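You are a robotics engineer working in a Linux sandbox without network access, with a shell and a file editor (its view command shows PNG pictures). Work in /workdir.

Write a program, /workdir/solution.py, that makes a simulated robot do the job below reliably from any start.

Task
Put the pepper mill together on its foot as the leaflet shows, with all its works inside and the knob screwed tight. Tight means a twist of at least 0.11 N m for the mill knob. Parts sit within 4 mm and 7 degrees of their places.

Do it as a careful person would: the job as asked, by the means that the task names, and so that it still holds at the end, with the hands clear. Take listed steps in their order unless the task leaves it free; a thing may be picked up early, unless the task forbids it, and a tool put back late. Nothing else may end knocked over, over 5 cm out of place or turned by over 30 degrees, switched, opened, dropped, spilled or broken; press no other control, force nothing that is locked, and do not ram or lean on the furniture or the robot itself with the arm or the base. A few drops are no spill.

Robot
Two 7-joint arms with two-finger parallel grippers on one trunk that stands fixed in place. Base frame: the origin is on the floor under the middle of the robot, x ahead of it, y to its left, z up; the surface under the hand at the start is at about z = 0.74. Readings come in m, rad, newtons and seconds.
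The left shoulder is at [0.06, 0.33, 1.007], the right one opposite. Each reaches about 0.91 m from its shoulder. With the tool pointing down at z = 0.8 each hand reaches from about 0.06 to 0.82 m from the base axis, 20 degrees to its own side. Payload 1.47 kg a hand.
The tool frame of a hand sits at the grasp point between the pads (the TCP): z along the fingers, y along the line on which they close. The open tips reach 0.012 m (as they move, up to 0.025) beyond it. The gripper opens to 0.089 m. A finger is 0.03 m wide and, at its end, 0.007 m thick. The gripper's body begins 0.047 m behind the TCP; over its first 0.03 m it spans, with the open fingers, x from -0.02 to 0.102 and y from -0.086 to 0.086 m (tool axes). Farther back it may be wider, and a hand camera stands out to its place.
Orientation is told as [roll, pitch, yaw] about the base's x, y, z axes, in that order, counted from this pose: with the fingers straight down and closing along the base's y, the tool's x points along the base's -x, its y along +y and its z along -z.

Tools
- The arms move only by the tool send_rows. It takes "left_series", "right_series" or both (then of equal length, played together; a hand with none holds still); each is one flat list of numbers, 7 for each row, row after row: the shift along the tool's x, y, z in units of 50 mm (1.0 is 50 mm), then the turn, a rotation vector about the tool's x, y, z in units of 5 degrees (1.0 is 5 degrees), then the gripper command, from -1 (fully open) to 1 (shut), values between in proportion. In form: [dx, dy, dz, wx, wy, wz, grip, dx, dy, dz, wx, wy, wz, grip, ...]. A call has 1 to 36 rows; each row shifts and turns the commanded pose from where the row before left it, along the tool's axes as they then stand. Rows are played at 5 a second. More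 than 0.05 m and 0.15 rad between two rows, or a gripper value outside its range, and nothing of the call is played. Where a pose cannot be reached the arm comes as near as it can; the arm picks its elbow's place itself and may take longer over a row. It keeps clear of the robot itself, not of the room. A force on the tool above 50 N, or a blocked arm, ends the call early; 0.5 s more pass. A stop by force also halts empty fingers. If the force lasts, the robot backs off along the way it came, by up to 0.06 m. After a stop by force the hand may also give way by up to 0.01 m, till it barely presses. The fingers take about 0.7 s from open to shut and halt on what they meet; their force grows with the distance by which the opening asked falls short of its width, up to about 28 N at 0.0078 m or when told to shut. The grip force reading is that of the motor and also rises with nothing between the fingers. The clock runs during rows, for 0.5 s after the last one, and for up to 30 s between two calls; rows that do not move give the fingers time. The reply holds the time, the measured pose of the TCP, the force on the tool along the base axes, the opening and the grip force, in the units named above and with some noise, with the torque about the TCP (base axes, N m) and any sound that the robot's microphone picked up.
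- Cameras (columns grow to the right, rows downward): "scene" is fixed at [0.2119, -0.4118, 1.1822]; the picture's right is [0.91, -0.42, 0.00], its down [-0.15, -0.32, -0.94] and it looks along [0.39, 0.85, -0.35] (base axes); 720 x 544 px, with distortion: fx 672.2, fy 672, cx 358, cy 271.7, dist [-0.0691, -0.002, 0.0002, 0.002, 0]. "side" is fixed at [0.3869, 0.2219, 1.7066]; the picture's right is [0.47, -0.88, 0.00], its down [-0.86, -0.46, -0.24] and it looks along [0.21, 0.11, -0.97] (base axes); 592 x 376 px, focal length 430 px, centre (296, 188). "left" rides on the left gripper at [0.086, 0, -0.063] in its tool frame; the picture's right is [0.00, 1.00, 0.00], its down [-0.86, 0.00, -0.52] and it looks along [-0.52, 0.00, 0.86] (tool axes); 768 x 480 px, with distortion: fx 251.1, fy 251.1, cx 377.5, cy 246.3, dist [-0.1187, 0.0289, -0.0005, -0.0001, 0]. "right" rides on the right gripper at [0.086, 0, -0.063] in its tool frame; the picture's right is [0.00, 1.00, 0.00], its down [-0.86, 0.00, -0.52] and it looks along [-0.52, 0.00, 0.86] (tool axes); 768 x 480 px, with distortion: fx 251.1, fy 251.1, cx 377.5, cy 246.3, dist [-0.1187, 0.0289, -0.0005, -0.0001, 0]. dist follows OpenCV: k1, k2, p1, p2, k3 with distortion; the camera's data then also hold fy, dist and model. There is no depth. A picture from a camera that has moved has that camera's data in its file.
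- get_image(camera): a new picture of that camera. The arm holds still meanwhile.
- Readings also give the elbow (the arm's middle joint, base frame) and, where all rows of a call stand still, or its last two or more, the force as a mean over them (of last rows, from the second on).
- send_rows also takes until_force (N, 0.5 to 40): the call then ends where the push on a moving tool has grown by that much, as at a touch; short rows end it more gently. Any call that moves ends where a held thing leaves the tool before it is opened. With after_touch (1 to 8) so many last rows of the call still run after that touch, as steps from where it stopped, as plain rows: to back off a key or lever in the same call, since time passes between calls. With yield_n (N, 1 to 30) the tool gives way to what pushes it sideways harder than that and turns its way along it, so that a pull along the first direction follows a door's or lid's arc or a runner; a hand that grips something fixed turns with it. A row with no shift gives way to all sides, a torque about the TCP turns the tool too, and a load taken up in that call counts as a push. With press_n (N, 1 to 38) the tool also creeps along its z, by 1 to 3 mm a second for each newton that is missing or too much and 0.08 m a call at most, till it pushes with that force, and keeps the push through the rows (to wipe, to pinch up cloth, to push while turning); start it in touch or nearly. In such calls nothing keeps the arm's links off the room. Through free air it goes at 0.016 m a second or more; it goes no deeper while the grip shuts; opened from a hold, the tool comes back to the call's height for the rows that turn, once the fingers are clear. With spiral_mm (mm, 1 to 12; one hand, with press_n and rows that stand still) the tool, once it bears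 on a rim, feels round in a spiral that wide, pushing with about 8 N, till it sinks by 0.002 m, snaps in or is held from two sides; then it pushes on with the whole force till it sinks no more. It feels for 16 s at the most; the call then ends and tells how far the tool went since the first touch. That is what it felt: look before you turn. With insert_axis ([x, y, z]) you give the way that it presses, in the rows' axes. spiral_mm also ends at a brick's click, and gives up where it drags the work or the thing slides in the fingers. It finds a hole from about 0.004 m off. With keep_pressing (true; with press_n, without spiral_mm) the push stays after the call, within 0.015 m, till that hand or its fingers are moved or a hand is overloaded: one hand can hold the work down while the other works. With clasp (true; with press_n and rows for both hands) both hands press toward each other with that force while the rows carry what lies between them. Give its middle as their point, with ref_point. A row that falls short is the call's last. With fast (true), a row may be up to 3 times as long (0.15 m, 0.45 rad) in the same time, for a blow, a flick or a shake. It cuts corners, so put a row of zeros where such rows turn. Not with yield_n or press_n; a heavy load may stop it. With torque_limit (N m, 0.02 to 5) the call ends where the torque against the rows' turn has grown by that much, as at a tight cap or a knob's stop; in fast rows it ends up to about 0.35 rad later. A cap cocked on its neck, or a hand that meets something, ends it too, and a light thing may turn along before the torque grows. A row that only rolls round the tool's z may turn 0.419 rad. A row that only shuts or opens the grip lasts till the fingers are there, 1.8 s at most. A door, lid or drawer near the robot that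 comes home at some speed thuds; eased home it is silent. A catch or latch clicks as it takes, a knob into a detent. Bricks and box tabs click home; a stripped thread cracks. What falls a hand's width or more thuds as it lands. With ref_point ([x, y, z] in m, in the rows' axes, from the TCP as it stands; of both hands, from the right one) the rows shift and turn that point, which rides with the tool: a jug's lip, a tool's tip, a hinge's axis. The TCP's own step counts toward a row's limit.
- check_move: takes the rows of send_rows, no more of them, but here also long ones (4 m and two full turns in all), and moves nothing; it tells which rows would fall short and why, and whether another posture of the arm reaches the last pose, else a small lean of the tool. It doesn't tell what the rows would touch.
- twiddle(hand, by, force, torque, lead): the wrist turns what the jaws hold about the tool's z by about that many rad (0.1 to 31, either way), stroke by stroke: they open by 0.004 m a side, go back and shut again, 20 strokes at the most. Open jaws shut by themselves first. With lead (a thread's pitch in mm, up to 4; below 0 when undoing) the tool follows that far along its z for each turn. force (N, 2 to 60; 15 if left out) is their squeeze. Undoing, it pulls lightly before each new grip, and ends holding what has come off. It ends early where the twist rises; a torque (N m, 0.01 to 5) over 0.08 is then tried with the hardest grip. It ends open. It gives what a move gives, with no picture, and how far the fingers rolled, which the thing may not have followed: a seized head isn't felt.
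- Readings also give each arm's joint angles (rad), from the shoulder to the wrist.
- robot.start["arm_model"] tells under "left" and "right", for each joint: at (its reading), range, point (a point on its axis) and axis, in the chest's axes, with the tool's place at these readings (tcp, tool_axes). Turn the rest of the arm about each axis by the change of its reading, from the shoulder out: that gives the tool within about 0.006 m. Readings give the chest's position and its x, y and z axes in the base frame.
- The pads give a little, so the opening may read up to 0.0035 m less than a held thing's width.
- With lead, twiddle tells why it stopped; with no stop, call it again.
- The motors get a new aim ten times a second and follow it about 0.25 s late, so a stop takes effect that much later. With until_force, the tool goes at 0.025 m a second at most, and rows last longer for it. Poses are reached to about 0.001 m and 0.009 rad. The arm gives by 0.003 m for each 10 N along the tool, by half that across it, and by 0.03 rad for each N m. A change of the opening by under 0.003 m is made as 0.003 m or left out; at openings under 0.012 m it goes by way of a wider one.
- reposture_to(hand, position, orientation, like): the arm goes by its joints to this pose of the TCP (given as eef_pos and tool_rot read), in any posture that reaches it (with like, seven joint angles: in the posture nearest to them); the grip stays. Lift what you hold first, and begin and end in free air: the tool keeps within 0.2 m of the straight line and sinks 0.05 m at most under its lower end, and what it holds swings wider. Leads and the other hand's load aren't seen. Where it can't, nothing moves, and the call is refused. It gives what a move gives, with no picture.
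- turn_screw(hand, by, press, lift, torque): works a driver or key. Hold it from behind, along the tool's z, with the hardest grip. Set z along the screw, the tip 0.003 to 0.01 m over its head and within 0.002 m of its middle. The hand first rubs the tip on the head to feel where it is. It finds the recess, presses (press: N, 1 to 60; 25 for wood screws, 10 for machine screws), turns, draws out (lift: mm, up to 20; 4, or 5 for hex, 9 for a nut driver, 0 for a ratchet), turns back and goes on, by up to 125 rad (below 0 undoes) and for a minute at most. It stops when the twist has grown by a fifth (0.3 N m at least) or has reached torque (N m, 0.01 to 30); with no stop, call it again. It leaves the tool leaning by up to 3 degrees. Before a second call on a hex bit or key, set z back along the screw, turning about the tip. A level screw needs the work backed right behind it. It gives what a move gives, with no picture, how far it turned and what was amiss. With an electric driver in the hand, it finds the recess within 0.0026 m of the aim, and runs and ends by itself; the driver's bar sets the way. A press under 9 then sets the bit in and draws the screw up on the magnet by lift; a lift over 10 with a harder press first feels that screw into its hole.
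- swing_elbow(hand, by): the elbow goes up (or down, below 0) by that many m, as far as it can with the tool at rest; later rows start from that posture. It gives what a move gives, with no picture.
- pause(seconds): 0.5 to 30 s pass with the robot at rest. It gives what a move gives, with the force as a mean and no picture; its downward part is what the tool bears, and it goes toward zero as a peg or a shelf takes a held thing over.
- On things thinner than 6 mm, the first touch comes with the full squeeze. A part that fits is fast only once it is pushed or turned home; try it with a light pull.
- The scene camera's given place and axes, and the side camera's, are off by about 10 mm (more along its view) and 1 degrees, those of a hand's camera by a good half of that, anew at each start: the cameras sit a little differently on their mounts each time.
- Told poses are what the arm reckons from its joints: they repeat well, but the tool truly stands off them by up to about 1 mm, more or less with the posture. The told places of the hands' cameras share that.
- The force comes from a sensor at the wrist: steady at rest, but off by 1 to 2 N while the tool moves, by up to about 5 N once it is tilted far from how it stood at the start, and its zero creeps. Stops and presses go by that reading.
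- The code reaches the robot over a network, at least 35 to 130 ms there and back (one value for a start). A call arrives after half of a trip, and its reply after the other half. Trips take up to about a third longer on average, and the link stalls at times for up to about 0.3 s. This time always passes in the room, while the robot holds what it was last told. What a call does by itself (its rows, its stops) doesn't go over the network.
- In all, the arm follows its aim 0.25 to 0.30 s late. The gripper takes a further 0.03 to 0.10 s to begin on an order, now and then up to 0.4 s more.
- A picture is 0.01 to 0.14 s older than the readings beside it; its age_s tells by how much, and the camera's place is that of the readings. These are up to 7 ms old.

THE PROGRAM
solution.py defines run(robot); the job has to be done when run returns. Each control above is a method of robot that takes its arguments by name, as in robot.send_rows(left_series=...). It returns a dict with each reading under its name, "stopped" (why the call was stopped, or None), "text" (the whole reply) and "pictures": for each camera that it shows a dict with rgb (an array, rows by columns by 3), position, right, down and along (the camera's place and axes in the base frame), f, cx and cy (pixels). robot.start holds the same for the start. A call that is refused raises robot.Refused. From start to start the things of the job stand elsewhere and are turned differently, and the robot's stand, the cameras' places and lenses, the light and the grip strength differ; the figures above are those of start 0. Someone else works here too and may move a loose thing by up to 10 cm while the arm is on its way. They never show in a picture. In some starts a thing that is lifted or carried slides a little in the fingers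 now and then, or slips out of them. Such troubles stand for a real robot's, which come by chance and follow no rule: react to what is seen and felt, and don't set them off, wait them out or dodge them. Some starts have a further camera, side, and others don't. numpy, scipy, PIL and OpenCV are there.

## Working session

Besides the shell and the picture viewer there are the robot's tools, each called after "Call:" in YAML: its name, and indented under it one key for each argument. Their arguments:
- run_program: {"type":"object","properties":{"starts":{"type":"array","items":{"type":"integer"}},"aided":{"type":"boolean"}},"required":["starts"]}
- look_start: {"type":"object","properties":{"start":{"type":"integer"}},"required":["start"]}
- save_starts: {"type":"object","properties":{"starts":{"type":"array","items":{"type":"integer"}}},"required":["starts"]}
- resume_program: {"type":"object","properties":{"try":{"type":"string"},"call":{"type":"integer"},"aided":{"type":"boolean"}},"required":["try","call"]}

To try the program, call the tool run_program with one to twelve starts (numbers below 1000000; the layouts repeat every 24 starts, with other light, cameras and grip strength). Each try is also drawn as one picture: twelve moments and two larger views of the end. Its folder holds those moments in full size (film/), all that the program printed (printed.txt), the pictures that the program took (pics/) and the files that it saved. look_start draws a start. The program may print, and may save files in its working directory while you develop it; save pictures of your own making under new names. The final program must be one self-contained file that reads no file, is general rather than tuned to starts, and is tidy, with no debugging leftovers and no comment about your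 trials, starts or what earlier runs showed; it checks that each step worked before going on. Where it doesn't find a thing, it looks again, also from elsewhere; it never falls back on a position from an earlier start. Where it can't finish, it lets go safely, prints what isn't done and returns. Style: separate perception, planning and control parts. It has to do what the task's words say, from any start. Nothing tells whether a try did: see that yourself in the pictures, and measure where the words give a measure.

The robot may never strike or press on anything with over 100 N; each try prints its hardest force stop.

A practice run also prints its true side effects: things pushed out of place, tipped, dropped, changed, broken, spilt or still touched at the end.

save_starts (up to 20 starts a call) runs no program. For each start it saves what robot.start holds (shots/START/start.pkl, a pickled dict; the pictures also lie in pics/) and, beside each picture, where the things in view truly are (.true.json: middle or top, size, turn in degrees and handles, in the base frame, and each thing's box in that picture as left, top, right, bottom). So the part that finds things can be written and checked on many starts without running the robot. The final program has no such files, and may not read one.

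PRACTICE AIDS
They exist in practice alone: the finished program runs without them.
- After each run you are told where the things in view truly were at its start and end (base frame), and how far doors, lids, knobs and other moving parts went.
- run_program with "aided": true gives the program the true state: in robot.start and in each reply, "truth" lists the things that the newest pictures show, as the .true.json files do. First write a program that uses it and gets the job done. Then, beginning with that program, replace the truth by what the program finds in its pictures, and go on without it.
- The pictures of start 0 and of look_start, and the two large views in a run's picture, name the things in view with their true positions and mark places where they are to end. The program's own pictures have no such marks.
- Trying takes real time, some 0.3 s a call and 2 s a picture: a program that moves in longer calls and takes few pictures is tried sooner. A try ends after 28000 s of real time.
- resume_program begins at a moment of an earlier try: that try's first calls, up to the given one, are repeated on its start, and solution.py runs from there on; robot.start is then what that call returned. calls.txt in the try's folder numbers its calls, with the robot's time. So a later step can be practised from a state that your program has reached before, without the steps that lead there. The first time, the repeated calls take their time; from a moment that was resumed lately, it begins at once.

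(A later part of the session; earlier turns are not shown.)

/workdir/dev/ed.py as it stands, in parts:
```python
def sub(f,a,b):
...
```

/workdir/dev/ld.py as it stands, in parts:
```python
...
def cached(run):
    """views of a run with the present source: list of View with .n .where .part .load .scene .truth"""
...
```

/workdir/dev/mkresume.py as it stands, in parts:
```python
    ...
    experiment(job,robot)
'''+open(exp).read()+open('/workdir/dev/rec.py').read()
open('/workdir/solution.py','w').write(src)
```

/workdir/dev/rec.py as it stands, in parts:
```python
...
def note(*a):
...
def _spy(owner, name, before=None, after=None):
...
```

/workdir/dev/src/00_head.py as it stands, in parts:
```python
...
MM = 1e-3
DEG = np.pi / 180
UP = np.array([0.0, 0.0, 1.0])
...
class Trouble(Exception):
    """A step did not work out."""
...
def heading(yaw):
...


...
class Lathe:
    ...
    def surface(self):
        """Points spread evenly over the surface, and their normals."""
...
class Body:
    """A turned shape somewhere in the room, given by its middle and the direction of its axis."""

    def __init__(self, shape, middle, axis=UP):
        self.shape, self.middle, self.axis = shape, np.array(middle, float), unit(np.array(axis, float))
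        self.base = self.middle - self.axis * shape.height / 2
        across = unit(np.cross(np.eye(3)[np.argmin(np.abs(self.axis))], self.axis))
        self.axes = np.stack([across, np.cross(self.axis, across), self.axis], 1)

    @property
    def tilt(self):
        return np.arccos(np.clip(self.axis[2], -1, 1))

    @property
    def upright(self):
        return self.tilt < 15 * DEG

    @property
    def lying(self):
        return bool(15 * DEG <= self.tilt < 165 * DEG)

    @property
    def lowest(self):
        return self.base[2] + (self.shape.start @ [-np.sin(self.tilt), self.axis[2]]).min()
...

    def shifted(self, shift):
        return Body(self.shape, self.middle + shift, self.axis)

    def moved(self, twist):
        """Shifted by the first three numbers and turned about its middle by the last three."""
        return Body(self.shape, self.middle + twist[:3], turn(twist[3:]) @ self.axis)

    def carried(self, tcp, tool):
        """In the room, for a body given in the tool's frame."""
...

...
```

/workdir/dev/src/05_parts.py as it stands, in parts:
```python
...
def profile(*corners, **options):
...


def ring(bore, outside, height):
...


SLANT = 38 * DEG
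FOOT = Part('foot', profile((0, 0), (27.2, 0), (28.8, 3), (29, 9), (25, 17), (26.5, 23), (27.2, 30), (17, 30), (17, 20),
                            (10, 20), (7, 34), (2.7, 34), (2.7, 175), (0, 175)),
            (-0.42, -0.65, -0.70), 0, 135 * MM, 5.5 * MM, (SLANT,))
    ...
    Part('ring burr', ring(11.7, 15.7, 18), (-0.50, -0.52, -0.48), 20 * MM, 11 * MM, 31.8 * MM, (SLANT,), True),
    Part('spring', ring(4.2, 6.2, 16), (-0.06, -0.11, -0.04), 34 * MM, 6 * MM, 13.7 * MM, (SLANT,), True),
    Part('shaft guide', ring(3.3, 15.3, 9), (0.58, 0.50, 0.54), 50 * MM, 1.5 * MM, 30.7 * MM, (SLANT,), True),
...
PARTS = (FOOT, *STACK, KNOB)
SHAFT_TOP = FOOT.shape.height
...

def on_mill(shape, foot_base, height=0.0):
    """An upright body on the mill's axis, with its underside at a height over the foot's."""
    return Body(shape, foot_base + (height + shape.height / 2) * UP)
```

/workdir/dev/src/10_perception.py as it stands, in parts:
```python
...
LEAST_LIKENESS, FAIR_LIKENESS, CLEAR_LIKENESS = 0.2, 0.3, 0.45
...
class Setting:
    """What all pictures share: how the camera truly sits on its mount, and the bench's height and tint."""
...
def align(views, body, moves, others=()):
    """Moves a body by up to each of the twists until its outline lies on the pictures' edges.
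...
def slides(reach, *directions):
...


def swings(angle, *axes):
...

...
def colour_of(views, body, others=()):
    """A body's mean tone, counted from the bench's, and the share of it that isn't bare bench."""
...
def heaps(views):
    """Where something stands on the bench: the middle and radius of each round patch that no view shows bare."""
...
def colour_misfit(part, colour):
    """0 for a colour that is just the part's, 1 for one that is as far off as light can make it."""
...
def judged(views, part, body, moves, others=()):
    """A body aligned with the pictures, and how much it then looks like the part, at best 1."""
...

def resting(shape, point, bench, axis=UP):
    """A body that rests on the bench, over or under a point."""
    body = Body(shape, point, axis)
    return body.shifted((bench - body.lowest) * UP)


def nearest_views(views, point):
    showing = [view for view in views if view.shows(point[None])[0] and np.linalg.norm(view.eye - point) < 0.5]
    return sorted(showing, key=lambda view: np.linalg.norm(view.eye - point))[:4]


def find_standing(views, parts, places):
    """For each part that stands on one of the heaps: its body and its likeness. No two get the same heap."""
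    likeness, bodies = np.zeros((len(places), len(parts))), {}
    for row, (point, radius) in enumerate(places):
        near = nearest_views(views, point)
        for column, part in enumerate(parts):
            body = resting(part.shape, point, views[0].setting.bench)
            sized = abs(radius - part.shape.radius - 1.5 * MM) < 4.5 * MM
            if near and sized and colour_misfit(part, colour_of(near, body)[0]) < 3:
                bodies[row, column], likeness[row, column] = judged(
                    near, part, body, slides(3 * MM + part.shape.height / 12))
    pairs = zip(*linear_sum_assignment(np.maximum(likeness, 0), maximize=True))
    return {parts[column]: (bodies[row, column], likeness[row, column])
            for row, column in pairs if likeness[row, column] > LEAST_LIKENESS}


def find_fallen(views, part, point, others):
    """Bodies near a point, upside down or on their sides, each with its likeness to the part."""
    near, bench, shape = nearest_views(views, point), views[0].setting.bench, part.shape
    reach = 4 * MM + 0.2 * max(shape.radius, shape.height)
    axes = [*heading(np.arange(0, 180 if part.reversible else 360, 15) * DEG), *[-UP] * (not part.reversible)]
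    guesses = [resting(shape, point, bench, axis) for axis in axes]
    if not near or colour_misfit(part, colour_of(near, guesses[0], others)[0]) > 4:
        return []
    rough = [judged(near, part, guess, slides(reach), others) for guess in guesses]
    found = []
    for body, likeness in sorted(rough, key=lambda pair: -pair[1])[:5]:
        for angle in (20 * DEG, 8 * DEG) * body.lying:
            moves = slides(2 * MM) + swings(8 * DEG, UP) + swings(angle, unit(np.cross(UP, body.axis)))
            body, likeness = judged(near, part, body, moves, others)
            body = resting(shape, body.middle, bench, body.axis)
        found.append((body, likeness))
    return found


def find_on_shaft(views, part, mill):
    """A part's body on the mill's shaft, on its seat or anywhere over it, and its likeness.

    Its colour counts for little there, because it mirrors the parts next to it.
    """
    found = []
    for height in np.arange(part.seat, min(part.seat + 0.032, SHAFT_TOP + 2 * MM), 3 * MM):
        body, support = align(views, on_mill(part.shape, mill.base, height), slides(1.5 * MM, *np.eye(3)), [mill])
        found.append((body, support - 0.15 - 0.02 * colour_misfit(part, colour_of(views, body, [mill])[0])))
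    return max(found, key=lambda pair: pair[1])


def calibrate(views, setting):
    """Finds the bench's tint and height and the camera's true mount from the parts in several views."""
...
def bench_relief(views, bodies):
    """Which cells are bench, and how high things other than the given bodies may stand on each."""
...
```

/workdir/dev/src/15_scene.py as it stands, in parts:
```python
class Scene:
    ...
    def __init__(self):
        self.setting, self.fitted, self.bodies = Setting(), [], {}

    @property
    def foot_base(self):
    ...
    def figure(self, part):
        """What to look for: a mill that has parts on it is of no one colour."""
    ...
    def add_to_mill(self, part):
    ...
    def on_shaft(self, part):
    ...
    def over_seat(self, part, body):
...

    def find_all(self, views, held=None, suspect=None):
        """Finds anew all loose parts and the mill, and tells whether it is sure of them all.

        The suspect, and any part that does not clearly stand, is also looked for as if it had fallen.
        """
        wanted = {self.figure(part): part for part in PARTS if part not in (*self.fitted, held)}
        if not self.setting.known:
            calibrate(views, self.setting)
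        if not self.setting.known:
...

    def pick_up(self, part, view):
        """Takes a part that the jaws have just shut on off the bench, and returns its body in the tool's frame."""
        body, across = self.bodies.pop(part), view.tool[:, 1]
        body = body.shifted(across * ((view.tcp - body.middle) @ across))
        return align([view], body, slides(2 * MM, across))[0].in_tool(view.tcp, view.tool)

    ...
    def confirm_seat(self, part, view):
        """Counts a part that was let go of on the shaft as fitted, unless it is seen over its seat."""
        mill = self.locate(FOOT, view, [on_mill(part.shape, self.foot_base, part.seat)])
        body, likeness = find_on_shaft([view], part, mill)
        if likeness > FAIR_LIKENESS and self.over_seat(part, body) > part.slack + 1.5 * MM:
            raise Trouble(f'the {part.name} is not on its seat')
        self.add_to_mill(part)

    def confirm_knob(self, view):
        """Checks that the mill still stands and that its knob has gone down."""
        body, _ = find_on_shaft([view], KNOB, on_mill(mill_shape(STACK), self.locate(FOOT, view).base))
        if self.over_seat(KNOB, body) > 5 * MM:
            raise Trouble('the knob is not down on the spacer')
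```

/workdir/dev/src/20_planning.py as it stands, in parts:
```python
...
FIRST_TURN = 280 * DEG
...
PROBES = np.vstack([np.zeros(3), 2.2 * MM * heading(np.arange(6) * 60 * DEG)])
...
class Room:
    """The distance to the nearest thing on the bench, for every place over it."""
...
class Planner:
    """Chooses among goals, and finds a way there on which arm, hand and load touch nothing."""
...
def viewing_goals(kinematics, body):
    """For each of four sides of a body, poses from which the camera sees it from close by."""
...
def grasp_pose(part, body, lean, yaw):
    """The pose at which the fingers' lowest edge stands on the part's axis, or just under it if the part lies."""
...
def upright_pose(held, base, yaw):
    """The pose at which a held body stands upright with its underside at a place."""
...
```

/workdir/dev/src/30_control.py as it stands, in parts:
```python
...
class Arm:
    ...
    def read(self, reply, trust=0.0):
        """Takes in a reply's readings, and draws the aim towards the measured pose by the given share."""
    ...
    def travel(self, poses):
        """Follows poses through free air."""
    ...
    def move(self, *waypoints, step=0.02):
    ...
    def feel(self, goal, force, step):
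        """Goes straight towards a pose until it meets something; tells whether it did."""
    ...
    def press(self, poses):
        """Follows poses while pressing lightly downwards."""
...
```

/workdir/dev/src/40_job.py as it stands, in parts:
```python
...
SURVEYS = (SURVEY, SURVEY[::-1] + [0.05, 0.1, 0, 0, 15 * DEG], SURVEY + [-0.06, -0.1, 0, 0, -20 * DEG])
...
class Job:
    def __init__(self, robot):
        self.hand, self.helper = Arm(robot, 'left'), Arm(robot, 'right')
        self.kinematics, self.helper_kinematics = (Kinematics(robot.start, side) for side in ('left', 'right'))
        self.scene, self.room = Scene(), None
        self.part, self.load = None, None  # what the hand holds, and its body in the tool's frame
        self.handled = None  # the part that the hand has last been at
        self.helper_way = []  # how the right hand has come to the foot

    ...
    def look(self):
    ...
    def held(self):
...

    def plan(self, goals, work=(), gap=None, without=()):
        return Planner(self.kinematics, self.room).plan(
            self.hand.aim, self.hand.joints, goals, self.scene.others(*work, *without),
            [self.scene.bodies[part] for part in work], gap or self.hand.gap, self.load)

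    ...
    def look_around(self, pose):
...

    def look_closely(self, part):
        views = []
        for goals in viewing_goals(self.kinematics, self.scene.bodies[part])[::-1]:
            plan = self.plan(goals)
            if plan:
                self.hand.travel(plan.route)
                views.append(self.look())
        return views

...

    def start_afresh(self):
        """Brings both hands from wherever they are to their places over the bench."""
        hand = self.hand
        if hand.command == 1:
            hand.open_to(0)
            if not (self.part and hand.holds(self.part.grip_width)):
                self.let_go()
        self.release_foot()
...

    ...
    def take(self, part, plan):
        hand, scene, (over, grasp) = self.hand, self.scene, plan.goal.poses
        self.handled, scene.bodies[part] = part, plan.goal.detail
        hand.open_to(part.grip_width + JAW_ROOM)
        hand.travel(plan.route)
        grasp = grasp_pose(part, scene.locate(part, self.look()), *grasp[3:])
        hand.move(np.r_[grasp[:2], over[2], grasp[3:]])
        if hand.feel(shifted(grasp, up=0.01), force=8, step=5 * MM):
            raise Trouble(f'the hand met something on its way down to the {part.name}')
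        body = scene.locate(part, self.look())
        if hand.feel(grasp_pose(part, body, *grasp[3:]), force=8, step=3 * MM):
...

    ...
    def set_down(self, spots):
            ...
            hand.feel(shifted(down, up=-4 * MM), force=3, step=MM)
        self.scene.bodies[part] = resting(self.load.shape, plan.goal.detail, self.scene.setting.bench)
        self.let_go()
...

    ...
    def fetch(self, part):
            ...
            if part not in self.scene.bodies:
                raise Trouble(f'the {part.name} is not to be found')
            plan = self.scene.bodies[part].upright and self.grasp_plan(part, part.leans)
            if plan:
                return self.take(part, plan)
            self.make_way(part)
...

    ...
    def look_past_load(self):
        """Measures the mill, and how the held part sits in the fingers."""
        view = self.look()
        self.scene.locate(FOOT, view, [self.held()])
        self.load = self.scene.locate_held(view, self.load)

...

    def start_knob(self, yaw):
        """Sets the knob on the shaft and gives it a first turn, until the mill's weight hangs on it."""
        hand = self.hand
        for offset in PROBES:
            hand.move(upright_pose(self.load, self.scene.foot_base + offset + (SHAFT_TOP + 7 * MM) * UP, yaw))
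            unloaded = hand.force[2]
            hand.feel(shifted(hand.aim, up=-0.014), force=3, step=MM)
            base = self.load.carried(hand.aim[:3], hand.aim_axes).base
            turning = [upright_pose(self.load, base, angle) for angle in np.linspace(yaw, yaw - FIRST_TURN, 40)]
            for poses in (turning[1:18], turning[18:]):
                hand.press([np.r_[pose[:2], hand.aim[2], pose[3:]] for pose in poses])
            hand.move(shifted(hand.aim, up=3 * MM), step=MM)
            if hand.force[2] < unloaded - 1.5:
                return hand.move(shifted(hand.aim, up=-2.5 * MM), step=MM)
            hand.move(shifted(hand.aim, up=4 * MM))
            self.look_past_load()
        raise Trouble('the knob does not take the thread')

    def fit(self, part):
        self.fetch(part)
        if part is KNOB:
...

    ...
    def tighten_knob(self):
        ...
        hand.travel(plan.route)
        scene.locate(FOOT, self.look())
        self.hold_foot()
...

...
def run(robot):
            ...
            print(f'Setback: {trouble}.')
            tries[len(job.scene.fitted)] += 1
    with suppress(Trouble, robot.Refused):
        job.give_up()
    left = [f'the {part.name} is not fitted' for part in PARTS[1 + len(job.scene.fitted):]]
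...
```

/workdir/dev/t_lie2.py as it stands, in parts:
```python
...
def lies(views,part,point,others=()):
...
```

```bash
cd /workdir && sed -n 40,95p dev/src/10_perception.py; cat dev/t_lie.py dev/ld.py dev/t_loc.py dev/exp_drop.py dev/rec.py dev/build.sh dev/exp.sh dev/sum.sh
```

```text
    def remount(self, mount):
        self.eye = self.told_eye + self.told_axes @ mount[:3]
        self.axes = self.told_axes @ turn(mount[3:])
        self.__dict__.pop('clear', None)

    def project(self, points):
        local = (points - self.eye) @ self.axes
        x, y = np.moveaxis(local[..., :2] / np.maximum(local[..., 2:], 1e-6), -1, 0)
        k1, k2, p1, p2, k3 = self.distortion
        square = np.minimum(x * x + y * y, 4.0)
        gain = 1 + square * (k1 + square * (k2 + square * k3))
        bent = np.stack([x * gain + 2 * p1 * x * y + p2 * (square + 2 * x * x),
                         y * gain + 2 * p2 * x * y + p1 * (square + 2 * y * y)], -1)
        return np.clip(bent * self.lens.diagonal()[:2] + self.lens[:2, 2], -9999, 9999)

    def onto_level(self, pixels, height):
        """Where the rays through pixels meet a level plane."""
        flat = cv2.undistortPointsIter(np.reshape(pixels, (-1, 1, 2)).astype(float), self.lens, self.distortion,
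                                       None, None, (cv2.TERM_CRITERIA_COUNT, 20, 0))[:, 0]
        rays = np.c_[flat, np.ones(len(flat))] @ self.axes.T
        return self.eye + rays * (height - self.eye[2]) / np.minimum(rays[:, 2:], -1e-6)

    @cached_property
    def clear(self):
        """1 where the picture shows the room, 0 on its rim and where the hand is in the way."""
        mask = np.zeros(self.rgb.shape[:2], np.float32)
        mask[4:-4, 4:-4] = 1
        inner, tip = self.gap / 2, fingertip(self.gap)
        boxes = [((-0.015, 0.015), (inner, inner + 0.008), (-0.05, tip)),
                 ((-0.015, 0.015), (inner, inner + 0.016), (-0.05, tip - 0.01)),
                 ((-0.018, 0.018), (inner, inner + 0.044), (-0.07, tip - 0.04)),
                 ((-0.024, 0.024), (0, 0.06), (-0.07, -0.045))]
        for box, side in itertools.product(boxes, (-1, 1)):
            corners = np.array(list(itertools.product(*box))) * [1, side, 1] @ self.tool.T + self.tcp
            cv2.fillConvexPoly(mask, cv2.convexHull(self.project(corners).round().astype(np.int32)), 0)
        return cv2.erode(mask, np.ones((7, 7)))

    def disregard(self, body):
        """Counts the part of the picture that a body covers as not showing the room."""
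        pixels = self.project(body.shape.surface[0] @ body.axes.T + body.base)
        cv2.fillConvexPoly(self.clear, cv2.convexHull(pixels.round().astype(np.int32)), 0)

    def shows(self, points, others=()):
        seen = sample(self.clear, self.project(points)) > 0.5
        for other in others:
            seen[seen] = ~other.hides(points[seen], self.eye)
        return seen

    @cached_property
    def tone(self):
        return np.log(cv2.GaussianBlur(self.rgb.astype(np.float32), (0, 0), 0.7) + 12)

    @cached_property
    def gradients(self):
        across, down = (cv2.Sobel(self.tone, cv2.CV_32F, *order, scale=1 / 8) for order in ((1, 0), (0, 1)))
        return np.dstack([(across * across).mean(2), (across * down).mean(2), (down * down).mean(2)])
import sys; sys.path.insert(0,'/workdir/dev')
from ld import *
load_src()
def lies(views,part,point,others=()):
    shape,bench=part.shape,views[0].setting.bench
    axes=[UP]+[np.sin(t)*heading(y)+np.cos(t)*UP for t in np.arange(30,151,30)*DEG for y in np.linspace(0,2*np.pi,int(18*np.sin(t)),endpoint=False)]+[-UP]
    rough=[align(views,resting(shape,point,bench,a),slides(4*MM),others) for a in axes]
    out=[rough[0],rough[-1]]
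    for body,s in sorted(rough[1:-1],key=lambda p:-p[1])[:5]:
        for ang in (14*DEG,6*DEG):
            body,s=align(views,body,slides(1.5*MM)+swings(ang,*body.axes.T[:2]),others); body=resting(shape,body.middle,bench,body.axis)
        out.append((body,s))
    return out
if __name__=='__main__':
  for run in sys.argv[1:]:
    seen=set()
    for p,t,tilt,W in close_groups(run):
        key=(run,p.name,tuple(np.round(t,2)))
        if key in seen: continue
        seen.add(key); t0=time.time(); R=lies(W[:4],p,t+[0.001,0.001,0])
        print(W[0].n,f'{p.name:10s}',tilt,'|',' '.join(f'{b.tilt/DEG:.0f}/{np.arctan2(b.axis[1],b.axis[0])/DEG:.0f}:{s:.2f}' for b,s in R),round(time.time()-t0,1))
import sys,pickle,json,glob,os,re,time
import numpy as np, cv2
sys.path.insert(0,'/workdir/dev')
from u import tile
np.set_printoptions(precision=2,suppress=True,linewidth=170)
def load_src(files=None):
    g=sys.modules['__main__'].__dict__
    for f in sorted(glob.glob('/workdir/dev/src/*.py')):
        if files is None or os.path.basename(f)[:2] in files: exec(compile(open(f).read(),f,'exec'),g)
def calls(run,rgb=True):
    files={c:iter(sorted(glob.glob(f'/workdir/runs/{run}/pics/*_{c}.png'),key=lambda n:int(os.path.basename(n).split('_')[0]))) for c in('left','right','scene','side')}
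    out=[]; f=open(f'/workdir/runs/{run}/calls.pkl','rb')
    while True:
        try: n,kw,r=pickle.load(f)
        except EOFError: break
        if rgb and isinstance(r,dict):
            for c,p in (r.get('pictures') or {}).items(): p['rgb']=cv2.imread(next(files[c]))[:,:,::-1].copy()
        out.append((n,kw,r))
    return out
def shots(run):
    """(call number, picture, last readings) of each left picture"""
    C=calls(run); out=[]; last=C[0][2]
    for i,(n,kw,r) in enumerate(C):
        if isinstance(r,dict) and 'left_eef_pos' in r: last=r
        if n=='get_image' and kw['camera']=='left': out.append((i,r['pictures']['left'],last))
    return out
NAMES=['mill foot','ring burr','mill spring','shaft guide','maple band','mill barrel','mill collar','drive disc','mill head','brass spacer','mill knob']
def truth(s):
    T={}
    for f in glob.glob(f'/workdir/shots/{s%24}/pics/*.true.json'):
        for t in json.load(open(f))['things']:
            if t['name'] in NAMES: T[t['name']]=np.array(t['centre'][:2]+[0.74])
    return T
def overlay(view,bodies,centre,half=0.04,size=300,gain=1.4,draw=True):
    outline=sys.modules['__main__'].outline
    uv=view.project(centre); r=half*view.lens[0,0]/np.dot(centre-view.eye,view.axes[:,2])
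    s=size/(2*r)
    M=np.array([[s,0,size/2-s*uv[0]],[0,s,size/2-s*uv[1]]])
    im=cv2.warpAffine(view.rgb[:,:,::-1].copy(),M,(size,size),flags=cv2.INTER_CUBIC)
    im=np.clip(255*(im/255.*gain)**0.8,0,255).astype(np.uint8)
    if draw:
      for b in bodies:
        p,px,n=outline(view,b)
        for q in px@M[:,:2].T+M[:,2]: cv2.circle(im,(int(round(q[0]*16)),int(round(q[1]*16))),14,(255,255,0),-1,cv2.LINE_AA,4)
    return im
SURV=[0,3,4,5,6,7,8,9,10,11,12,13]
def mkview(pic,read,setting):
    m=sys.modules['__main__']
    R=m.Rotation.from_euler('xyz',read['left_tool_rot']).as_matrix()@m.TOOL_DOWN
    return m.View(pic,setting,np.array(read['left_eef_pos']),R,read['left_finger_gap'])
def cached(run):
    """views of a run with the present source: list of View with .n .where .part .load .scene .truth"""
    m=sys.modules['__main__']; (mount,bench,tint),W=pickle.load(open(f'/tmp/views_{run}.pkl','rb')); PD={p.name:p for p in m.PARTS}
    st=m.Setting(); st.mount,st.bench,st.tint=mount,bench,tint; out=[]
    for n,w in W.items():
        v=m.View(w['pic'],st,w['tcp'],w['tool'],w['gap']); v.n,v.where,v.run=n,w['where'],run; v.part=PD.get(w['part']); v.load=w['load'] and m.Body(v.part.shape,*w['load'])
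        sc=v.scene=m.Scene(); sc.setting=st; sc.fitted=[PD[k] for k in w['fitted']]; sc.bodies={PD[k]:m.Body(sc.figure(PD[k]).shape,*b) for k,b in w['bodies'].items()}
        v.truth={PD[k]:t[0]+w['offset']+[0,0,0.0005*(k=='foot')] for k,t in w['truth'].items() if k in PD}; v.tilt={PD[k]:t[1] for k,t in w['truth'].items() if k in PD}; out.append(v)
    return out
RUNS=['019_start3','019_start23']+[f'020_start{s}' for s in range(100,106)]
def close_groups(run):
    """(part, truth middle, tilt, close views, survey views before) of each close inspection"""
    V=cached(run); out=[]; cur=None
    for i,v in enumerate(V):
        near=[p for p,t in v.truth.items() if np.hypot(*(t-v.tcp)[:2])<0.009 and 0.045<v.tcp[2]-t[2]<0.22]
        if near and cur and cur[0] is near[0] and v.n-cur[3][-1].n<=4: cur[3].append(v)
        elif near: cur=[near[0],v.truth[near[0]],v.tilt[near[0]],[v]]; out.append(cur)
        else: cur=None
    return [g for g in out if len(g[3])>=3]
import sys; sys.path.insert(0,'/workdir/dev')
from ld import *
load_src()
T=[]; from collections import defaultdict; R=defaultdict(list); rng=np.random.default_rng(0)
for run in RUNS+['021_start105','021_start106','021_start107']:
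    for v in cached(run):
        if v.where!='take': continue
        for p,t in v.truth.items():
            if p in v.scene.bodies and np.linalg.norm((t-v.tcp)[:2])<0.018 and v.gap>p.grip_width+0.008 and v.tilt[p]<3 and abs(t[2]-0.74-p.shape.height/2)<0.004:
              for k in range(2):
                v.scene.bodies[p]=Body(p.shape,t+np.r_[rng.normal(0,1.5*MM,2),0]); o=v.scene.others(p)
                try: b=v.scene.locate(p,v); ok=True
                except Trouble: b=v.scene.bodies[p]; ok=False
                e=(b.middle-t)*1e3; d=np.hypot(*e[:2]); R[p.name].append((d,abs(e[2]),ok))
                if (d>3.5 or not ok): print(run,v.n,p.name,e,ok); T.append(overlay(v,[b],t,max(p.shape.radius,p.shape.height/2)*2.5,260,1.1)); break
for k,x in R.items(): x=np.array(x); print(k,len(x),np.median(x[:,0]).round(1),np.sort(x[:,0])[-3:],x[:,1].max().round(1),x[:,2].mean())
if T: cv2.imwrite('/tmp/a.png',tile(T[:18],6))


def run(robot):
    job = Job(robot); rng = np.random.default_rng(int(abs(robot.start['left_eef_pos'][0]) * 1e4)); PD = {p.name: p for p in PARTS}
    job.start_afresh(); job.survey()
    for name in DROPS:
        part = PD[name]
        for _ in range(4):
            try:
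                job.fetch(part); break
            except Trouble as t:
                job.start_afresh(); job.survey()
                if job.part: job.set_aside(job.held()); job.survey()
        else: continue
        note('DROP', name)
        try:
            hand = job.hand
            spots = resting_places(Planner(job.kinematics, job.room), part, job.scene.others(), job.held())
            goals = [Goal([np.r_[s + rng.uniform(0.06, 0.16) * UP, rng.uniform(-50, 50) * DEG, y]], rng.random() * 3) for s in spots for y in job.kinematics.yaws(s)[::3]]
            hand.travel(job.plan(goals).route)
            hand.open_to(hand.gap + 0.02); job.part = job.load = None
            robot.pause(seconds=2)
        except Trouble: pass
        job.start_afresh(); job.survey()


# ---- development recorder (not part of the final program) ----
import pickle as _pickle, time as _time, traceback as _tb
_out = None
np.set_printoptions(precision=1, suppress=True, linewidth=170)
def note(*a):
    global _out
    if _out is None: _out = open('out.txt', 'w')
    print(f'[{REC.n}]', *[round(float(x), 2) if isinstance(x, (float, np.floating)) else x for x in a], file=_out, flush=True)
class _Recorder:
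    def __init__(s, robot):
        s._robot = robot; s.start = robot.start; s.Refused = robot.Refused; s._f = open('calls.pkl', 'wb'); s.n = 0
        s._dump('start', {}, robot.start)
    def _dump(s, name, kw, r):
        if isinstance(r, dict):
            r = dict(r)
            if r.get('pictures'): r['pictures'] = {c: {k: v for k, v in p.items() if k != 'rgb'} for c, p in r['pictures'].items()}
        _pickle.dump((name, kw, r), s._f); s._f.flush()
    def __getattr__(s, name):
        fn = getattr(s._robot, name)
        def call(**kw):
            s.n += 1
            try: r = fn(**kw)
            except s.Refused as e:
                s._dump(name, kw, 'REFUSED ' + str(e)); raise
            s._dump(name, kw, r); s.last = r
            return r
        return call
def _P(p): return np.r_[p[:3] * 1e3, p[3:] / DEG]
def _spy(owner, name, before=None, after=None):
    old = owner[name] if isinstance(owner, dict) else getattr(owner, name)
    def new(*a, **k):
        state = before(*a, **k) if before else None
        r = old(*a, **k)
        if after: after(r, state, *a, **k)
        return r
    owner.__setitem__(name, new) if isinstance(owner, dict) else setattr(owner, name, new)
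_last = {}
_spy(globals(), 'align', after=lambda r, st, *a, **k: _last.update(like=r[1]))
_spy(Scene, 'locate', lambda s, part, *a, **k: s.bodies[part].middle,
     lambda r, old, s, part, *a, **k: note('  locate', part.name, r.middle[:2] * 1e3, 'by', (r.middle - old) * 1e3, 'like', _last['like']))
_spy(Planner, 'plan', after=lambda r, st, s, *a, **k: note('  plan', r and (round(float(r.cost), 1), _P(r.goal.poses[0]), len(r.route))))
_spy(Arm, 'feel', after=lambda r, st, s, goal, *a, **k: r and k.get('force', 9) > 2.5 and note('  felt', s.side, _P(s.pose), 'short', (s.pose[2] - goal[2]) * 1e3, 'F', s.force))
_spy(Arm, 'twiddle', after=lambda r, st, s, *a: note('  twiddle', r, REC.last['stopped'], [l for l in REC.last['text'].split(chr(10)) if 'sound' in l or 'heard' in l]))
_spy(Job, 'take', lambda s, part, *a: note('take', part.name), lambda r, st, s, *a: note('  load', s.load.middle * 1e3, 'gap', s.hand.gap * 1e3))
_spy(Job, 'sink', after=lambda r, st, s, *a: note('  sunk to seat +', (s.underside() - s.part.seat) * 1e3, 'at', s.load.carried(s.hand.pose[:3], s.hand.axes).base[:2] * 1e3))
_spy(Arm, 'press', after=lambda r, st, s, *a: note('  pressed', _P(s.pose), s.force))
def _truth(v, st, job):
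    T = {t['name'].replace('mill ', ''): t for t in REC.last.get('truth') or []}
    if job.part and job.part.name in T:
        t = T[job.part.name]; b = job.load.carried(v.tcp, v.tool)
        note('  held truth-belief (tool)', (np.array(t['centre']) + job.hand.offset - b.middle) @ v.tool * 1e3, 'tilt', t.get('tilt'), 'gap', job.hand.gap * 1e3)
_spy(Job, 'look', after=_truth)
_spy(globals(), 'find_on_shaft', after=lambda r, st, v, part, mill: note('  onshaft', part.name, (r[0].base[2] - mill.base[2] - part.seat) * 1e3, r[1]))
_spy(globals(), 'find_standing', after=lambda r, st, v, *a: len(v) > 1 and note('  standing', ' '.join(f'{p.name[-4:]}:{l:.2f}' for p, (b, l) in r.items())))
def _found(r, st, s, views, held=None, suspect=None):
    T = {t['name'].replace('mill ', ''): t for t in REC.last.get('truth') or []}
    note('survey', len(views), r, 'suspect', suspect and suspect.name, 'fitted', len(s.fitted), 'missing', [p.name for p in PARTS if p not in (*s.bodies, *s.fitted, held)],
         [(p.name, np.round(b.middle * 1e3), round(b.tilt / DEG), T.get(p.name, {}).get('centre'), T.get(p.name, {}).get('tilt')) for p, b in s.bodies.items() if not b.upright or p is suspect])
_spy(Scene, 'find_all', after=_found)
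_spy(Job, 'set_down', lambda s, *a: note('set_down', s.part.name))
_spy(Trouble, '__init__', lambda s, *a: note('TROUBLE', *a))
_run = run
def run(robot):
    global REC
    REC = _Recorder(robot); t = _time.process_time()
    try: _run(REC)
    except Exception:
        note(_tb.format_exc()); print('CRASH', _tb.format_exc()[-300:])
    note('cpu', _time.process_time() - t, 'calls', REC.n)
cd /workdir; cat dev/src/*.py > solution.py; [ "$1" = final ] || cat dev/rec.py >> solution.py; python3 -c "import solution"
# exp.sh EXP.py 'python line' : dev build with another run()
cd /workdir; cat dev/src/*.py > solution.py; echo "$2" >> solution.py; cat $1 dev/rec.py >> solution.py; python3 -c "import solution"
#!/bin/sh
# sum.sh RUN : short story of a try
grep -v "plan\|locate\|load \[\|felt\|standing\|held truth" /workdir/runs/$1/out.txt | sed 's/sunk to seat/S/; s/ at \[.*//; s/pressed.*/P/; s/onshaft [a-z ]*/O /; s/the twist at the wrist rose to the torque asked for//; s/array//g; s/  */ /g' | cut -c1-260 | awk '{if ($2=="take"||$2=="TROUBLE"||$2=="survey") printf "\n%s", $1; $1=""; printf "%s", $0}'; echo
```

```bash
cd /workdir && cp -r dev/src /tmp/src_before_ctx && cat dev/ed.py dev/t_spring.py && grep -h standing runs/02[012]_start*/out.txt | awk '{for(i=3;i<=NF;i++) print $i}' | grep : | python3 -c "
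import sys,collections,numpy as np
D=collections.defaultdict(list)
for l in sys.stdin:
    k,v=l.strip().split(':'); D[k].append(float(v))
for k,v in D.items(): print(k,len(v),np.percentile(v,[0,10,25,50,90]).round(2))
"; grep -h -A8 "take knob" runs/019_start3/out.txt runs/020_start100/out.txt | head -5; grep -h "felt\|pressed" runs/020_start10[0-5]/out.txt runs/019_start*/out.txt | grep -B1 -A1 "pressed.* 9[34][0-9]\.[0-9] " | tail -40
```

```text
def sub(f,a,b):
    p='/workdir/dev/src/'+f if not f.startswith('/') else f; s=open(p).read(); assert s.count(a)==1,(f,a,s.count(a)); open(p,'w').write(s.replace(a,b))
import sys; sys.path.insert(0,'/workdir/dev')
from ld import *
load_src()
from t_lie import lies
import t_lie; t_lie.__dict__.update({k:v for k,v in globals().items() if not k.startswith('__')})
SP=STACK[1]
V=[];S=[]
for run in RUNS+['021_start105','021_start106','021_start107']:
    C=cached(run)
    V+=[v for v in C if v.where=='take' and SP in v.truth and np.linalg.norm((v.truth[SP]-v.tcp)[:2])<0.012 and v.gap>0.025]
    p=[v.truth[SP] for v in C[:7] if SP in v.truth][0]; S.append((nearest_views(C[:7],p),p))
G=[g for g in close_groups('022_start108') if g[0] is SP][:2]
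def zig(n,r0,r1): return profile((4.2,0),*[((r0,r1)[k%2],16*k/n) for k in range(n+1)],(4.2,16),crease=3*DEG)
for name,sh in (('old',SP.shape),('z4',zig(4,6.2,6.4)),("z5",zig(5,6.5,6.7)),('z4b',zig(4,6.5,6.7))):
    rng=np.random.default_rng(0); E=[];L=[]
    for v in V*2:
        t=v.truth[SP].copy(); t[2]=v.setting.bench+8*MM
        b=Body(sh,t+np.r_[rng.normal(0,1.5*MM,2),0]); o=v.scene.others(SP)
        b,_=align([v],b,slides(12*MM),o); b,s=align([v],b,slides(4*MM)+slides(2*MM,UP),o); E.append((b.middle-t)*1e3); L.append(s)
    E=np.array(E); d=np.hypot(E[:,0],E[:,1]); print(name,'xy med',np.median(d).round(2),'worst',np.sort(d)[-4:].round(1),'z',np.abs(E[:,2]).max().round(1),'support min',np.sort(L)[:3].round(2),
      'survey',np.round([judged(W,SP,Body(sh,p),slides(4*MM))[1] for W,p in S],2))
    for p,t,tilt,W in G:
        R=lies(W[:4],replace(SP,shape=sh),t+[0.001,0.001,0]); print('   ',' '.join(f'{b.tilt/DEG:.0f}/{np.arctan2(b.axis[1],b.axis[0])/DEG:.0f}:{s:.2f}' for b,s in R))
foot 79 [0.32 0.54 0.62 0.63 0.7 ]
band 69 [0.42 0.58 0.74 0.76 0.78]
head 63 [0.26 0.45 0.46 0.52 0.81]
rrel 69 [0.44 0.69 0.71 0.75 0.79]
llar 65 [0.23 0.5  0.53 0.62 0.72]
uide 69 [0.3  0.66 0.71 0.74 0.77]
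burr 61 [0.21 0.59 0.6  0.64 0.68]
disc 70 [0.44 0.56 0.7  0.73 0.81]
knob 73 [0.23 0.31 0.35 0.39 0.56]
acer 70 [0.36 0.59 0.69 0.72 0.85]
ring 31 [0.22 0.24 0.38 0.51 0.55]
[241] take knob
[244]   locate knob [717.2 317.5] by [ 1.6 -0.5  0. ] like 0.48
[247]   locate knob [717.3 317.6] by [0.1 0.1 0.9] like 0.4
[251]   load [ 0.2 -0.5 18.8] gap 22.0
[251]   plan (0.6, array([527.3, 222.3, 967.7,  -0. , -58. ]), 22)
[270]   pressed [ 534.6  274.6  939.2   -0.1 -173.3] [0.5 0.9 3. ]
[271]   pressed [ 532.1  275.4  938.9   -0.2 -331.8] [-0.8 -0.2  2.9]
[36]   pressed [618.  125.2 799.9  38.1 -85.3] [-1.3 -0.2  2. ]
[56]   pressed [619.7 126.8 948.5  38.4 -85. ] [0.2 0.6 2.8]
[61]   pressed [622.1 126.  948.6  38.1 -85.3] [0.5 0.2 2.6]
[66]   pressed [620.4 127.8 948.7  38.2 -85.3] [ 0.6 -0.1  2.5]
[71]   pressed [618.8 128.3 948.3  38.1 -85.3] [1.  0.5 2.3]
[122]   pressed [ 618.9  124.7  806.5   38.  -115.3] [-0.7  0.9  2.5]
--
[282]   felt left [619.5 121.9 943.9  -0.2 -65.6] short 6.59 F [0.5 0.3 0.1]
[283]   pressed [ 620.4  122.6  942.6   -0.3 -187.7] [ 1.2 -0.1  2.7]
[284]   pressed [ 619.6  122.7  942.6    0.  -345. ] [-0.2  0.9  2. ]
[29]   felt left [ 534.1  119.1  900.4   37.8 -248.3] short 5.06 F [-0.3  0.2  0.4]
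[50]   pressed [ 530.4  123.7  802.2   38.2 -298.2] [-1.5  0.3  1.8]
[70]   pressed [ 528.4  123.3  947.5   38.  -298. ] [-0.5 -0.   2.3]
[75]   pressed [ 530.6  123.8  947.6   38.  -298.6] [ 0.4 -0.2  2.2]
[102]   pressed [ 531.8  122.8  904.4   38.1 -258.5] [-0.3  0.4 -0.4]
--
[206]   pressed [529.1 126.3 904.3   0.  -98.5] [-0.5 -0.2  0.1]
[250]   pressed [529.6 131.8 931.2  38.2 -98.4] [-0.6 -0.7  2. ]
[267]   felt left [667.5 215.6 774.1  37.9 -85.8] short 4.88 F [ 0.1 -0.5  0.1]
[284]   felt left [529.3 127.8 945.3  -0.1 -48.4] short 7.19 F [0.1 0.2 0.2]
[285]   pressed [ 529.8  128.   945.3   -0.2 -170.6] [ 0.9 -1.4  2.3]
[286]   pressed [ 529.5  127.7  945.2    0.1 -328.3] [-0.3  0.   2. ]
[29]   felt left [ 521.1  230.5  898.    38.2 -326.3] short 4.3 F [0.  0.2 0.2]
--
[118]   pressed [ 529.1  139.9  804.4   37.8 -147.5] [-0.2  0.9 -0.5]
[224]   pressed [531.8 140.4 946.4  38.1 -97.5] [0.2 0.9 2. ]
[229]   pressed [534.5 142.5 946.6  38.1 -97.5] [-0.3  2.   2.2]
[234]   pressed [533.1 142.  946.3  38.1 -97.5] [-0.1  1.8  2.1]
[239]   pressed [530.4 141.8 931.2  38.5 -97.5] [-1.4  1.6  2.9]
[256]   felt left [672.3 275.1 773.1  38.2 -80.2] short 4.77 F [ 0.   1.3 -0.6]
[273]   felt left [530.6 138.3 945.    0.  -67.4] short 7.32 F [-0.5  0.4 -0.2]
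[274]   pressed [ 531.1  138.   943.6   -0.1 -189.6] [-0.3  1.3  2.3]
[275]   pressed [ 530.4  138.8  943.4    0.  -347.1] [-1.1  0.6  2.3]
[29]   felt left [ 534.3  223.4  899.1   38.  -177.8] short 4.1 F [ 0.4 -0.2  0.6]
--
[256]   felt left [527.3 224.2 944.9  -0.1 -58.2] short 7.36 F [ 0.2 -0.4  0.3]
[257]   pressed [ 526.8  223.1  943.5   -0.4 -179.9] [ 0.8 -1.   2.5]
[258]   pressed [ 525.3  225.5  943.8   -0.2 -338.2] [-1.  -0.1  2.5]
```

```bash
cd /workdir && cat > /tmp/e1.py <<'EOF'
import sys,re; sys.path.insert(0,'/workdir/dev')
from ed import sub
def between(f,a,b,new):
    p='/workdir/dev/src/'+f; s=open(p).read(); i=s.index(a); j=s.index(b,i); open(p,'w').write(s[:i]+new+s[j:])
sub('05_parts.py',"""SLANT = 38 * DEG
""","""SLANT = 38 * DEG
COIL = profile((4.2, 0), (6.5, 0), (6.7, 4), (6.5, 8), (6.7, 12), (6.5, 16), (4.2, 16), crease=3 * DEG)
""")
sub('05_parts.py',"ring(4.2, 6.2, 16)","COIL")
sub('05_parts.py',"\n\n\n\ndef on_mill","\n\n\ndef on_mill")
between('10_perception.py','def find_fallen','def find_on_shaft','''def find_lie(views, part, point, reach, others):
    """The body near a point, standing or fallen in any way, that the pictures bear out best, and how well."""
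    shape, bench = part.shape, views[0].setting.bench
    axes = [np.sin(tilt) * way + np.cos(tilt) * UP for tilt in np.arange(30, 91 if part.reversible else 151, 30) * DEG
            for way in heading(np.linspace(0, 2 * np.pi, int(18 * np.sin(tilt)), endpoint=False))]
    rough = [align(views, resting(shape, point, bench, axis), slides(reach), others) for axis in (UP, -UP, *axes)]
    found = rough[:1 if part.reversible else 2]
    for body, support in sorted(rough[2:], key=lambda pair: -pair[1])[:5]:
        for angle in (14 * DEG, 6 * DEG):
            body, support = align(views, body, slides(1.5 * MM) + swings(angle, *body.axes.T[:2]), others)
            body = resting(shape, body.middle, bench, body.axis)
        if np.sin(body.tilt) > np.sin(20 * DEG):
            found.append((body, support))
    return max(found, key=lambda pair: pair[1])


def find_fallen(views, part, places, others):
    """A part's body and its likeness, however it lies, on each free heap that has its size and colour."""
    found, sizes = [], (part.shape.radius, part.shape.height / 2)
    for point, radius in places:
        near, body = nearest_views(views, point), resting(part.shape, point, views[0].setting.bench)
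        sized = 0.5 * min(sizes) < radius < max(sizes) + 8 * MM
        if near and sized and not any(map(body.overlaps, others)) and colour_misfit(part, colour_of(near, body, others)[0]) < 4:
            body, _ = find_lie(near, part, point, 3 * MM + 0.2 * max(sizes), others)
            found.append(judged(near, part, body, slides(MM), others))
    return found


''')
sub('00_head.py','''    def shifted(self, shift):
        return Body(self.shape, self.middle + shift''','''    def overlaps(self, other):
        return np.hypot(*(self.middle - other.middle)[:2]) < max(self.shape.radius, other.shape.radius)

    def shifted(self, shift):
        return Body(self.shape, self.middle + shift''')
sub('15_scene.py','''        self.setting, self.fitted, self.bodies = Setting(), [], {}
''','''        self.setting, self.fitted, self.bodies = Setting(), [], {}
        self.unsure = set()  # parts that may have fallen over
''')
between('15_scene.py','    def find_all','    def pick_up','''    def find_all(self, views, held=None):
        """Finds anew the mill and all loose parts, and tells whether each of them shows well."""
        if not self.setting.known:
            calibrate(views, self.setting)
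        if not self.setting.known:
            return False
        wanted = {self.figure(part): part for part in PARTS if part not in (*self.fitted, held)}
        places = heaps(views)
        choices = [(wanted[figure], *pair) for figure, pair in find_standing(views, list(wanted), places).items()]
        self.bodies = {part: body for part, body, likeness in choices
                       if likeness > (CLEAR_LIKENESS if part in self.unsure else FAIR_LIKENESS)
                       or part is FOOT and self.fitted}
        doubted = [part for part in wanted.values() if part not in self.bodies]
        self.unsure.update(doubted)
        for part in doubted:
            choices += [(part, body, likeness - 0.03) for body, likeness in find_fallen(views, part, places, self.others())]
        if self.next_part in doubted and FOOT in self.bodies:
            mill = self.bodies[FOOT]
            choices.append((self.next_part, *find_on_shaft(nearest_views(views, mill.middle), self.next_part, mill)))
        for part, body, likeness in sorted(choices, key=lambda choice: -choice[2]):
            if part not in self.bodies and likeness > LEAST_LIKENESS and not any(map(body.overlaps, self.others(FOOT))):
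                self.bodies[part] = body
                if likeness > FAIR_LIKENESS:
                    doubted.remove(part)
        return not doubted

    def settle(self, part, views):
        """Tells from close views how a part lies, and counts it as fitted if it has dropped onto its seat."""
        if self.on_shaft(part):
            body, likeness = find_on_shaft(views, part, self.bodies[FOOT])
        else:
            body, likeness = find_lie(views, part, self.bodies[part].middle, 4 * MM, self.others(part))
        if likeness < FAIR_LIKENESS:
            raise Trouble(f'the {part.name} is not where it seemed to be')
        self.bodies[part] = body
        if self.on_shaft(part) and self.over_seat(part, body) < part.slack:
            self.add_to_mill(part)

    def locate(self, part, views, hiding=()):
        """Measures a part again, near to where it should be.

        Its height is measured too, because the arm tells its own a little differently in each posture.
        """
        others, body = [*self.others(part), *hiding], self.bodies[part]
        moves = slides(4 * MM) + slides(2 * MM, UP) + swings(10 * DEG, UP) * body.lying
        if not self.on_shaft(part):
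            body, _ = align(views, resting(body.shape, body.middle, self.setting.bench, body.axis), slides(12 * MM), others)
        body, support = align(views, body, moves, others)
        misfit = colour_misfit(self.figure(part), colour_of(views, body, others)[0])
        if support < 0.31 or misfit > (12 if self.on_shaft(part) else 5):
            raise Trouble(f'the {part.name} is not where it was')
        self.bodies[part] = body
        return body

''')
sub('15_scene.py','self.locate(FOOT, view, [on','self.locate(FOOT, [view], [on')
sub('15_scene.py','self.locate(FOOT, view).base','self.locate(FOOT, [view]).base')
f='40_job.py'
sub(f,'''        self.handled = None  # the part that the hand has last been at
''','''        self.mishaps = []  # poses of the hand at which a step went wrong
''')
sub(f,'''without=()):
        return Planner(''','''without=()):
        for goal, pose in itertools.product(goals, self.mishaps):
            goal.cost += (np.abs(goal.poses[0] - pose) < [0.04, 0.04, 1, 10 * DEG, 25 * DEG]).all()
        return Planner(''')
between(f,'    def look_closely','    def start_afresh','''    def inspect(self, part):
        """Looks at a part from close by and from all sides, to tell how it lies."""
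        views = []
        for goals in viewing_goals(self.kinematics, self.scene.bodies[part])[::-1]:
            plan = self.plan(goals)
            if plan:
                self.hand.travel(plan.route)
                views.append(self.look())
        if views:
            self.scene.settle(part, views)

    def survey(self):
        """Finds all parts and what else stands on the bench, looking from more places while one is in doubt."""
        scene, views = self.scene, []
        for poses in SURVEYS:
            views += [self.look_around(pose) for pose in poses]
            if scene.find_all(views, self.part):
                break
        if FOOT not in (*scene.bodies, self.part):
            raise Trouble('the foot is not to be found')
        self.room = Room(scene.setting.bench, *bench_relief(views, scene.others()))
        if not self.part:
            for part in (FOOT, scene.next_part)[bool(scene.fitted):]:
                if part in scene.unsure and part in scene.bodies:
                    self.inspect(part)

''')
sub(f,'''        self.handled, scene.bodies[part] = part, plan.goal.detail
''','''        scene.bodies[part] = plan.goal.detail
        scene.unsure.add(part)
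''')
sub(f,'''        grasp = grasp_pose(part, scene.locate(part, self.look()), *grasp[3:])
''','''        views = [self.look()]
        grasp = grasp_pose(part, scene.locate(part, views), *grasp[3:])
''')
sub(f,"body = scene.locate(part, self.look())","body = scene.locate(part, [*views, self.look()])")
sub(f,"self.scene.locate(FOOT, view, [self.held()])","self.scene.locate(FOOT, [view], [self.held()])")
p='/workdir/dev/src/'+f; s=open(p).read(); s=s.replace("scene.locate(FOOT, self.look())","scene.locate(FOOT, [self.look()])"); open(p,'w').write(s)
EOF
python3 /tmp/e1.py && grep -n "handled" dev/src/*
```

```text
(no output)
```

```bash
cd /workdir && cat >> dev/ed.py <<'EOF'
def between(f,a,b,new):
    p='/workdir/dev/src/'+f if not f.startswith('/') else f; s=open(p).read(); i=s.index(a); j=s.index(b,i); open(p,'w').write(s[:i]+new+s[j:])
EOF
cat > /tmp/e2.py <<'EOF'
import sys,re; sys.path.insert(0,'/workdir/dev')
from ed import *
f='40_job.py'
sub(f,'''        if not self.part:
            for part in (FOOT, scene.next_part)[bool(scene.fitted):]:
                if part in scene.unsure and part in scene.bodies:
                    self.inspect(part)
''','''        if not self.part and scene.next_part in scene.bodies and scene.on_shaft(scene.next_part):
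            self.inspect(scene.next_part)
''')
sub(f,'''                raise Trouble(f'the {part.name} is not to be found')
            plan =''','''                raise Trouble(f'the {part.name} is not to be found')
            if part in self.scene.unsure and not self.scene.on_shaft(part):
                self.inspect(part)
            plan =''')
between(f,'    def start_knob','    def fit(','''    def start_knob(self, yaw):
        """Sets the knob on the shaft and gives it a first turn, until the mill's weight hangs on it."""
        hand = self.hand
        for offset in PROBES[[0, 1, 3, 5]]:
            hand.move(upright_pose(self.load, self.scene.foot_base + offset + (SHAFT_TOP + 7 * MM) * UP, yaw))
            unloaded = hand.force[2]
            hand.feel(shifted(hand.aim, up=-0.014), force=3, step=MM)
            base = self.load.carried(hand.aim[:3], hand.aim_axes).base
            for angles in np.split(np.linspace(yaw, yaw - FIRST_TURN, 41)[1:], 4):
                hand.press([np.r_[upright_pose(self.load, base, angle)[:2], hand.aim[2:4], angle] for angle in angles])
                if self.held().base[2] < base[2] - 4 * MM:
                    raise Trouble('the knob has slid off the shaft')
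            hand.move(shifted(hand.aim, up=3 * MM), step=MM)
            if hand.force[2] < unloaded - 1.5:
                return hand.move(shifted(hand.aim, up=-2.5 * MM), step=MM)
            hand.move(shifted(hand.aim, up=4 * MM))
            self.look_past_load()
        raise Trouble('the knob does not take the thread')

''')
sub(f,'''            tries[len(job.scene.fitted)] += 1
''','''            tries[len(job.scene.fitted)] += 1
            job.mishaps.append(job.hand.aim)
''')
sub(f,"resting(self.load.shape, plan.goal.detail, self.scene.setting.bench)","standing(part.shape, plan.goal.detail, self.scene.setting.bench)")
sub('00_head.py','''    def moved(self, twist):''','''    def resting(self, bench):
        return self.shifted((bench - self.lowest) * UP)

    def moved(self, twist):''')
sub('00_head.py','''    @property
    def spread(self):''','''    @property
    def bulk(self):
        """The point that most of it lies around."""
        return self.base + self.axis * self.shape.surface[0][:, 2].mean()

    @property
    def spread(self):''')
f='10_perception.py'
between(f,'def resting(','def nearest_views','''def standing(shape, point, bench):
    return Body(shape, point).resting(bench)


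''')
sub(f,"body = resting(part.shape, point, views[0].setting.bench)\n            sized","body = standing(part.shape, point, views[0].setting.bench)\n            sized")
sub(f,"point), resting(part.shape","point), standing(part.shape")
sub(f,'''    rough = [align(views, resting(shape, point, bench, axis), slides(reach), others) for axis in (UP, -UP, *axes)]
''','''    guesses = [Body(shape, point, axis) for axis in (UP, -UP, *axes)]
    rough = [align(views, body.shifted(point - body.bulk).resting(bench), slides(reach), others) for body in guesses]
''')
sub(f,"body = resting(shape, body.middle, bench, body.axis)","body = body.resting(bench)")
f='15_scene.py'
sub(f,"resting(body.shape, body.middle, self.setting.bench, body.axis)","body.resting(self.setting.bench)")
sub(f,"self.bodies[part].middle, 4 * MM","self.bodies[part].bulk, 4 * MM")
sub(f,'''        for part in doubted:
            choices +=''','''        for part in filter(wanted.__contains__, doubted):
            choices +=''')
r='/workdir/dev/rec.py'
between(r,'def _found','_spy(Scene, \'find_all\'','''def _T(): return {t['name'].replace('mill ', ''): t for t in REC.last.get('truth') or []}
def _found(r, st, s, views, held=None):
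    T = _T()
    note('survey', len(views), r, 'fitted', len(s.fitted), 'missing', [p.name for p in PARTS if p not in (*s.bodies, *s.fitted, held)],
         [(p.name, np.round(b.middle * 1e3), round(b.tilt / DEG), T.get(p.name, {}).get('centre'), T.get(p.name, {}).get('tilt')) for p, b in s.bodies.items() if p in s.unsure and p is not FOOT or not b.upright])
_spy(globals(), 'find_lie', after=lambda r, st, v, p, point, reach, o: reach == 4 * MM and note('  LIE', p.name, len(v), np.round(r[0].middle * 1e3), round(r[0].tilt / DEG), r[1], 'truth', _T().get(p.name, {}).get('centre'), _T().get(p.name, {}).get('tilt')))
''')
sub('/workdir/dev/t_loc.py','v.scene.locate(p,v)','v.scene.locate(p,[v] if v.n-last.get(p,(None,-9))[1]>4 else [last[p][0],v])')
sub('/workdir/dev/t_loc.py',"260,1.1)); break\n","260,1.1)); break\n              last[p]=(v,v.n)\n")
sub('/workdir/dev/t_loc.py',"    for v in cached(run):","    last={}\n    for v in cached(run):")
EOF
python3 /tmp/e2.py && sh dev/build.sh && grep -n "resting(" dev/src/* && ls /tmp/views_* | wc -l && python3 dev/t_loc.py
```

```text
dev/src/00_head.py:190:    def resting(self, bench):
dev/src/10_perception.py:263:    return Body(shape, point).resting(bench)
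dev/src/10_perception.py:293:    rough = [align(views, body.shifted(point - body.bulk).resting(bench), slides(reach), others) for body in guesses]
dev/src/10_perception.py:298:            body = body.resting(bench)
dev/src/15_scene.py:82:            body, _ = align(views, body.resting(self.setting.bench), slides(12 * MM), others)
13
020_start103 46 spring [ 1.15 -4.7  -2.53] True
020_start104 60 spring [ 2.33  3.86 -1.2 ] True
020_start105 89 spring [-4.54 -1.5  -2.72] True
foot 40 0.9 [1.8  1.81 1.81] 1.7 1.0
ring burr 56 1.1 [2.04 2.12 2.12] 1.9 1.0
spring 44 1.0 [4.5  4.78 4.84] 2.9 1.0
shaft guide 52 0.9 [2.08 2.32 2.32] 1.4 1.0
maple band 52 1.8 [3.19 3.24 3.24] 1.6 1.0
barrel 44 1.0 [1.78 1.84 1.84] 1.7 1.0
collar 46 1.7 [2.96 3.28 3.28] 2.8 1.0
drive disc 44 1.6 [2.14 2.18 2.18] 2.1 1.0
head 48 0.9 [1.93 1.99 1.99] 1.6 1.0
brass spacer 40 1.1 [2.23 2.39 2.39] 2.0 1.0
knob 66 1.1 [2.28 2.33 2.33] 2.2 1.0
```

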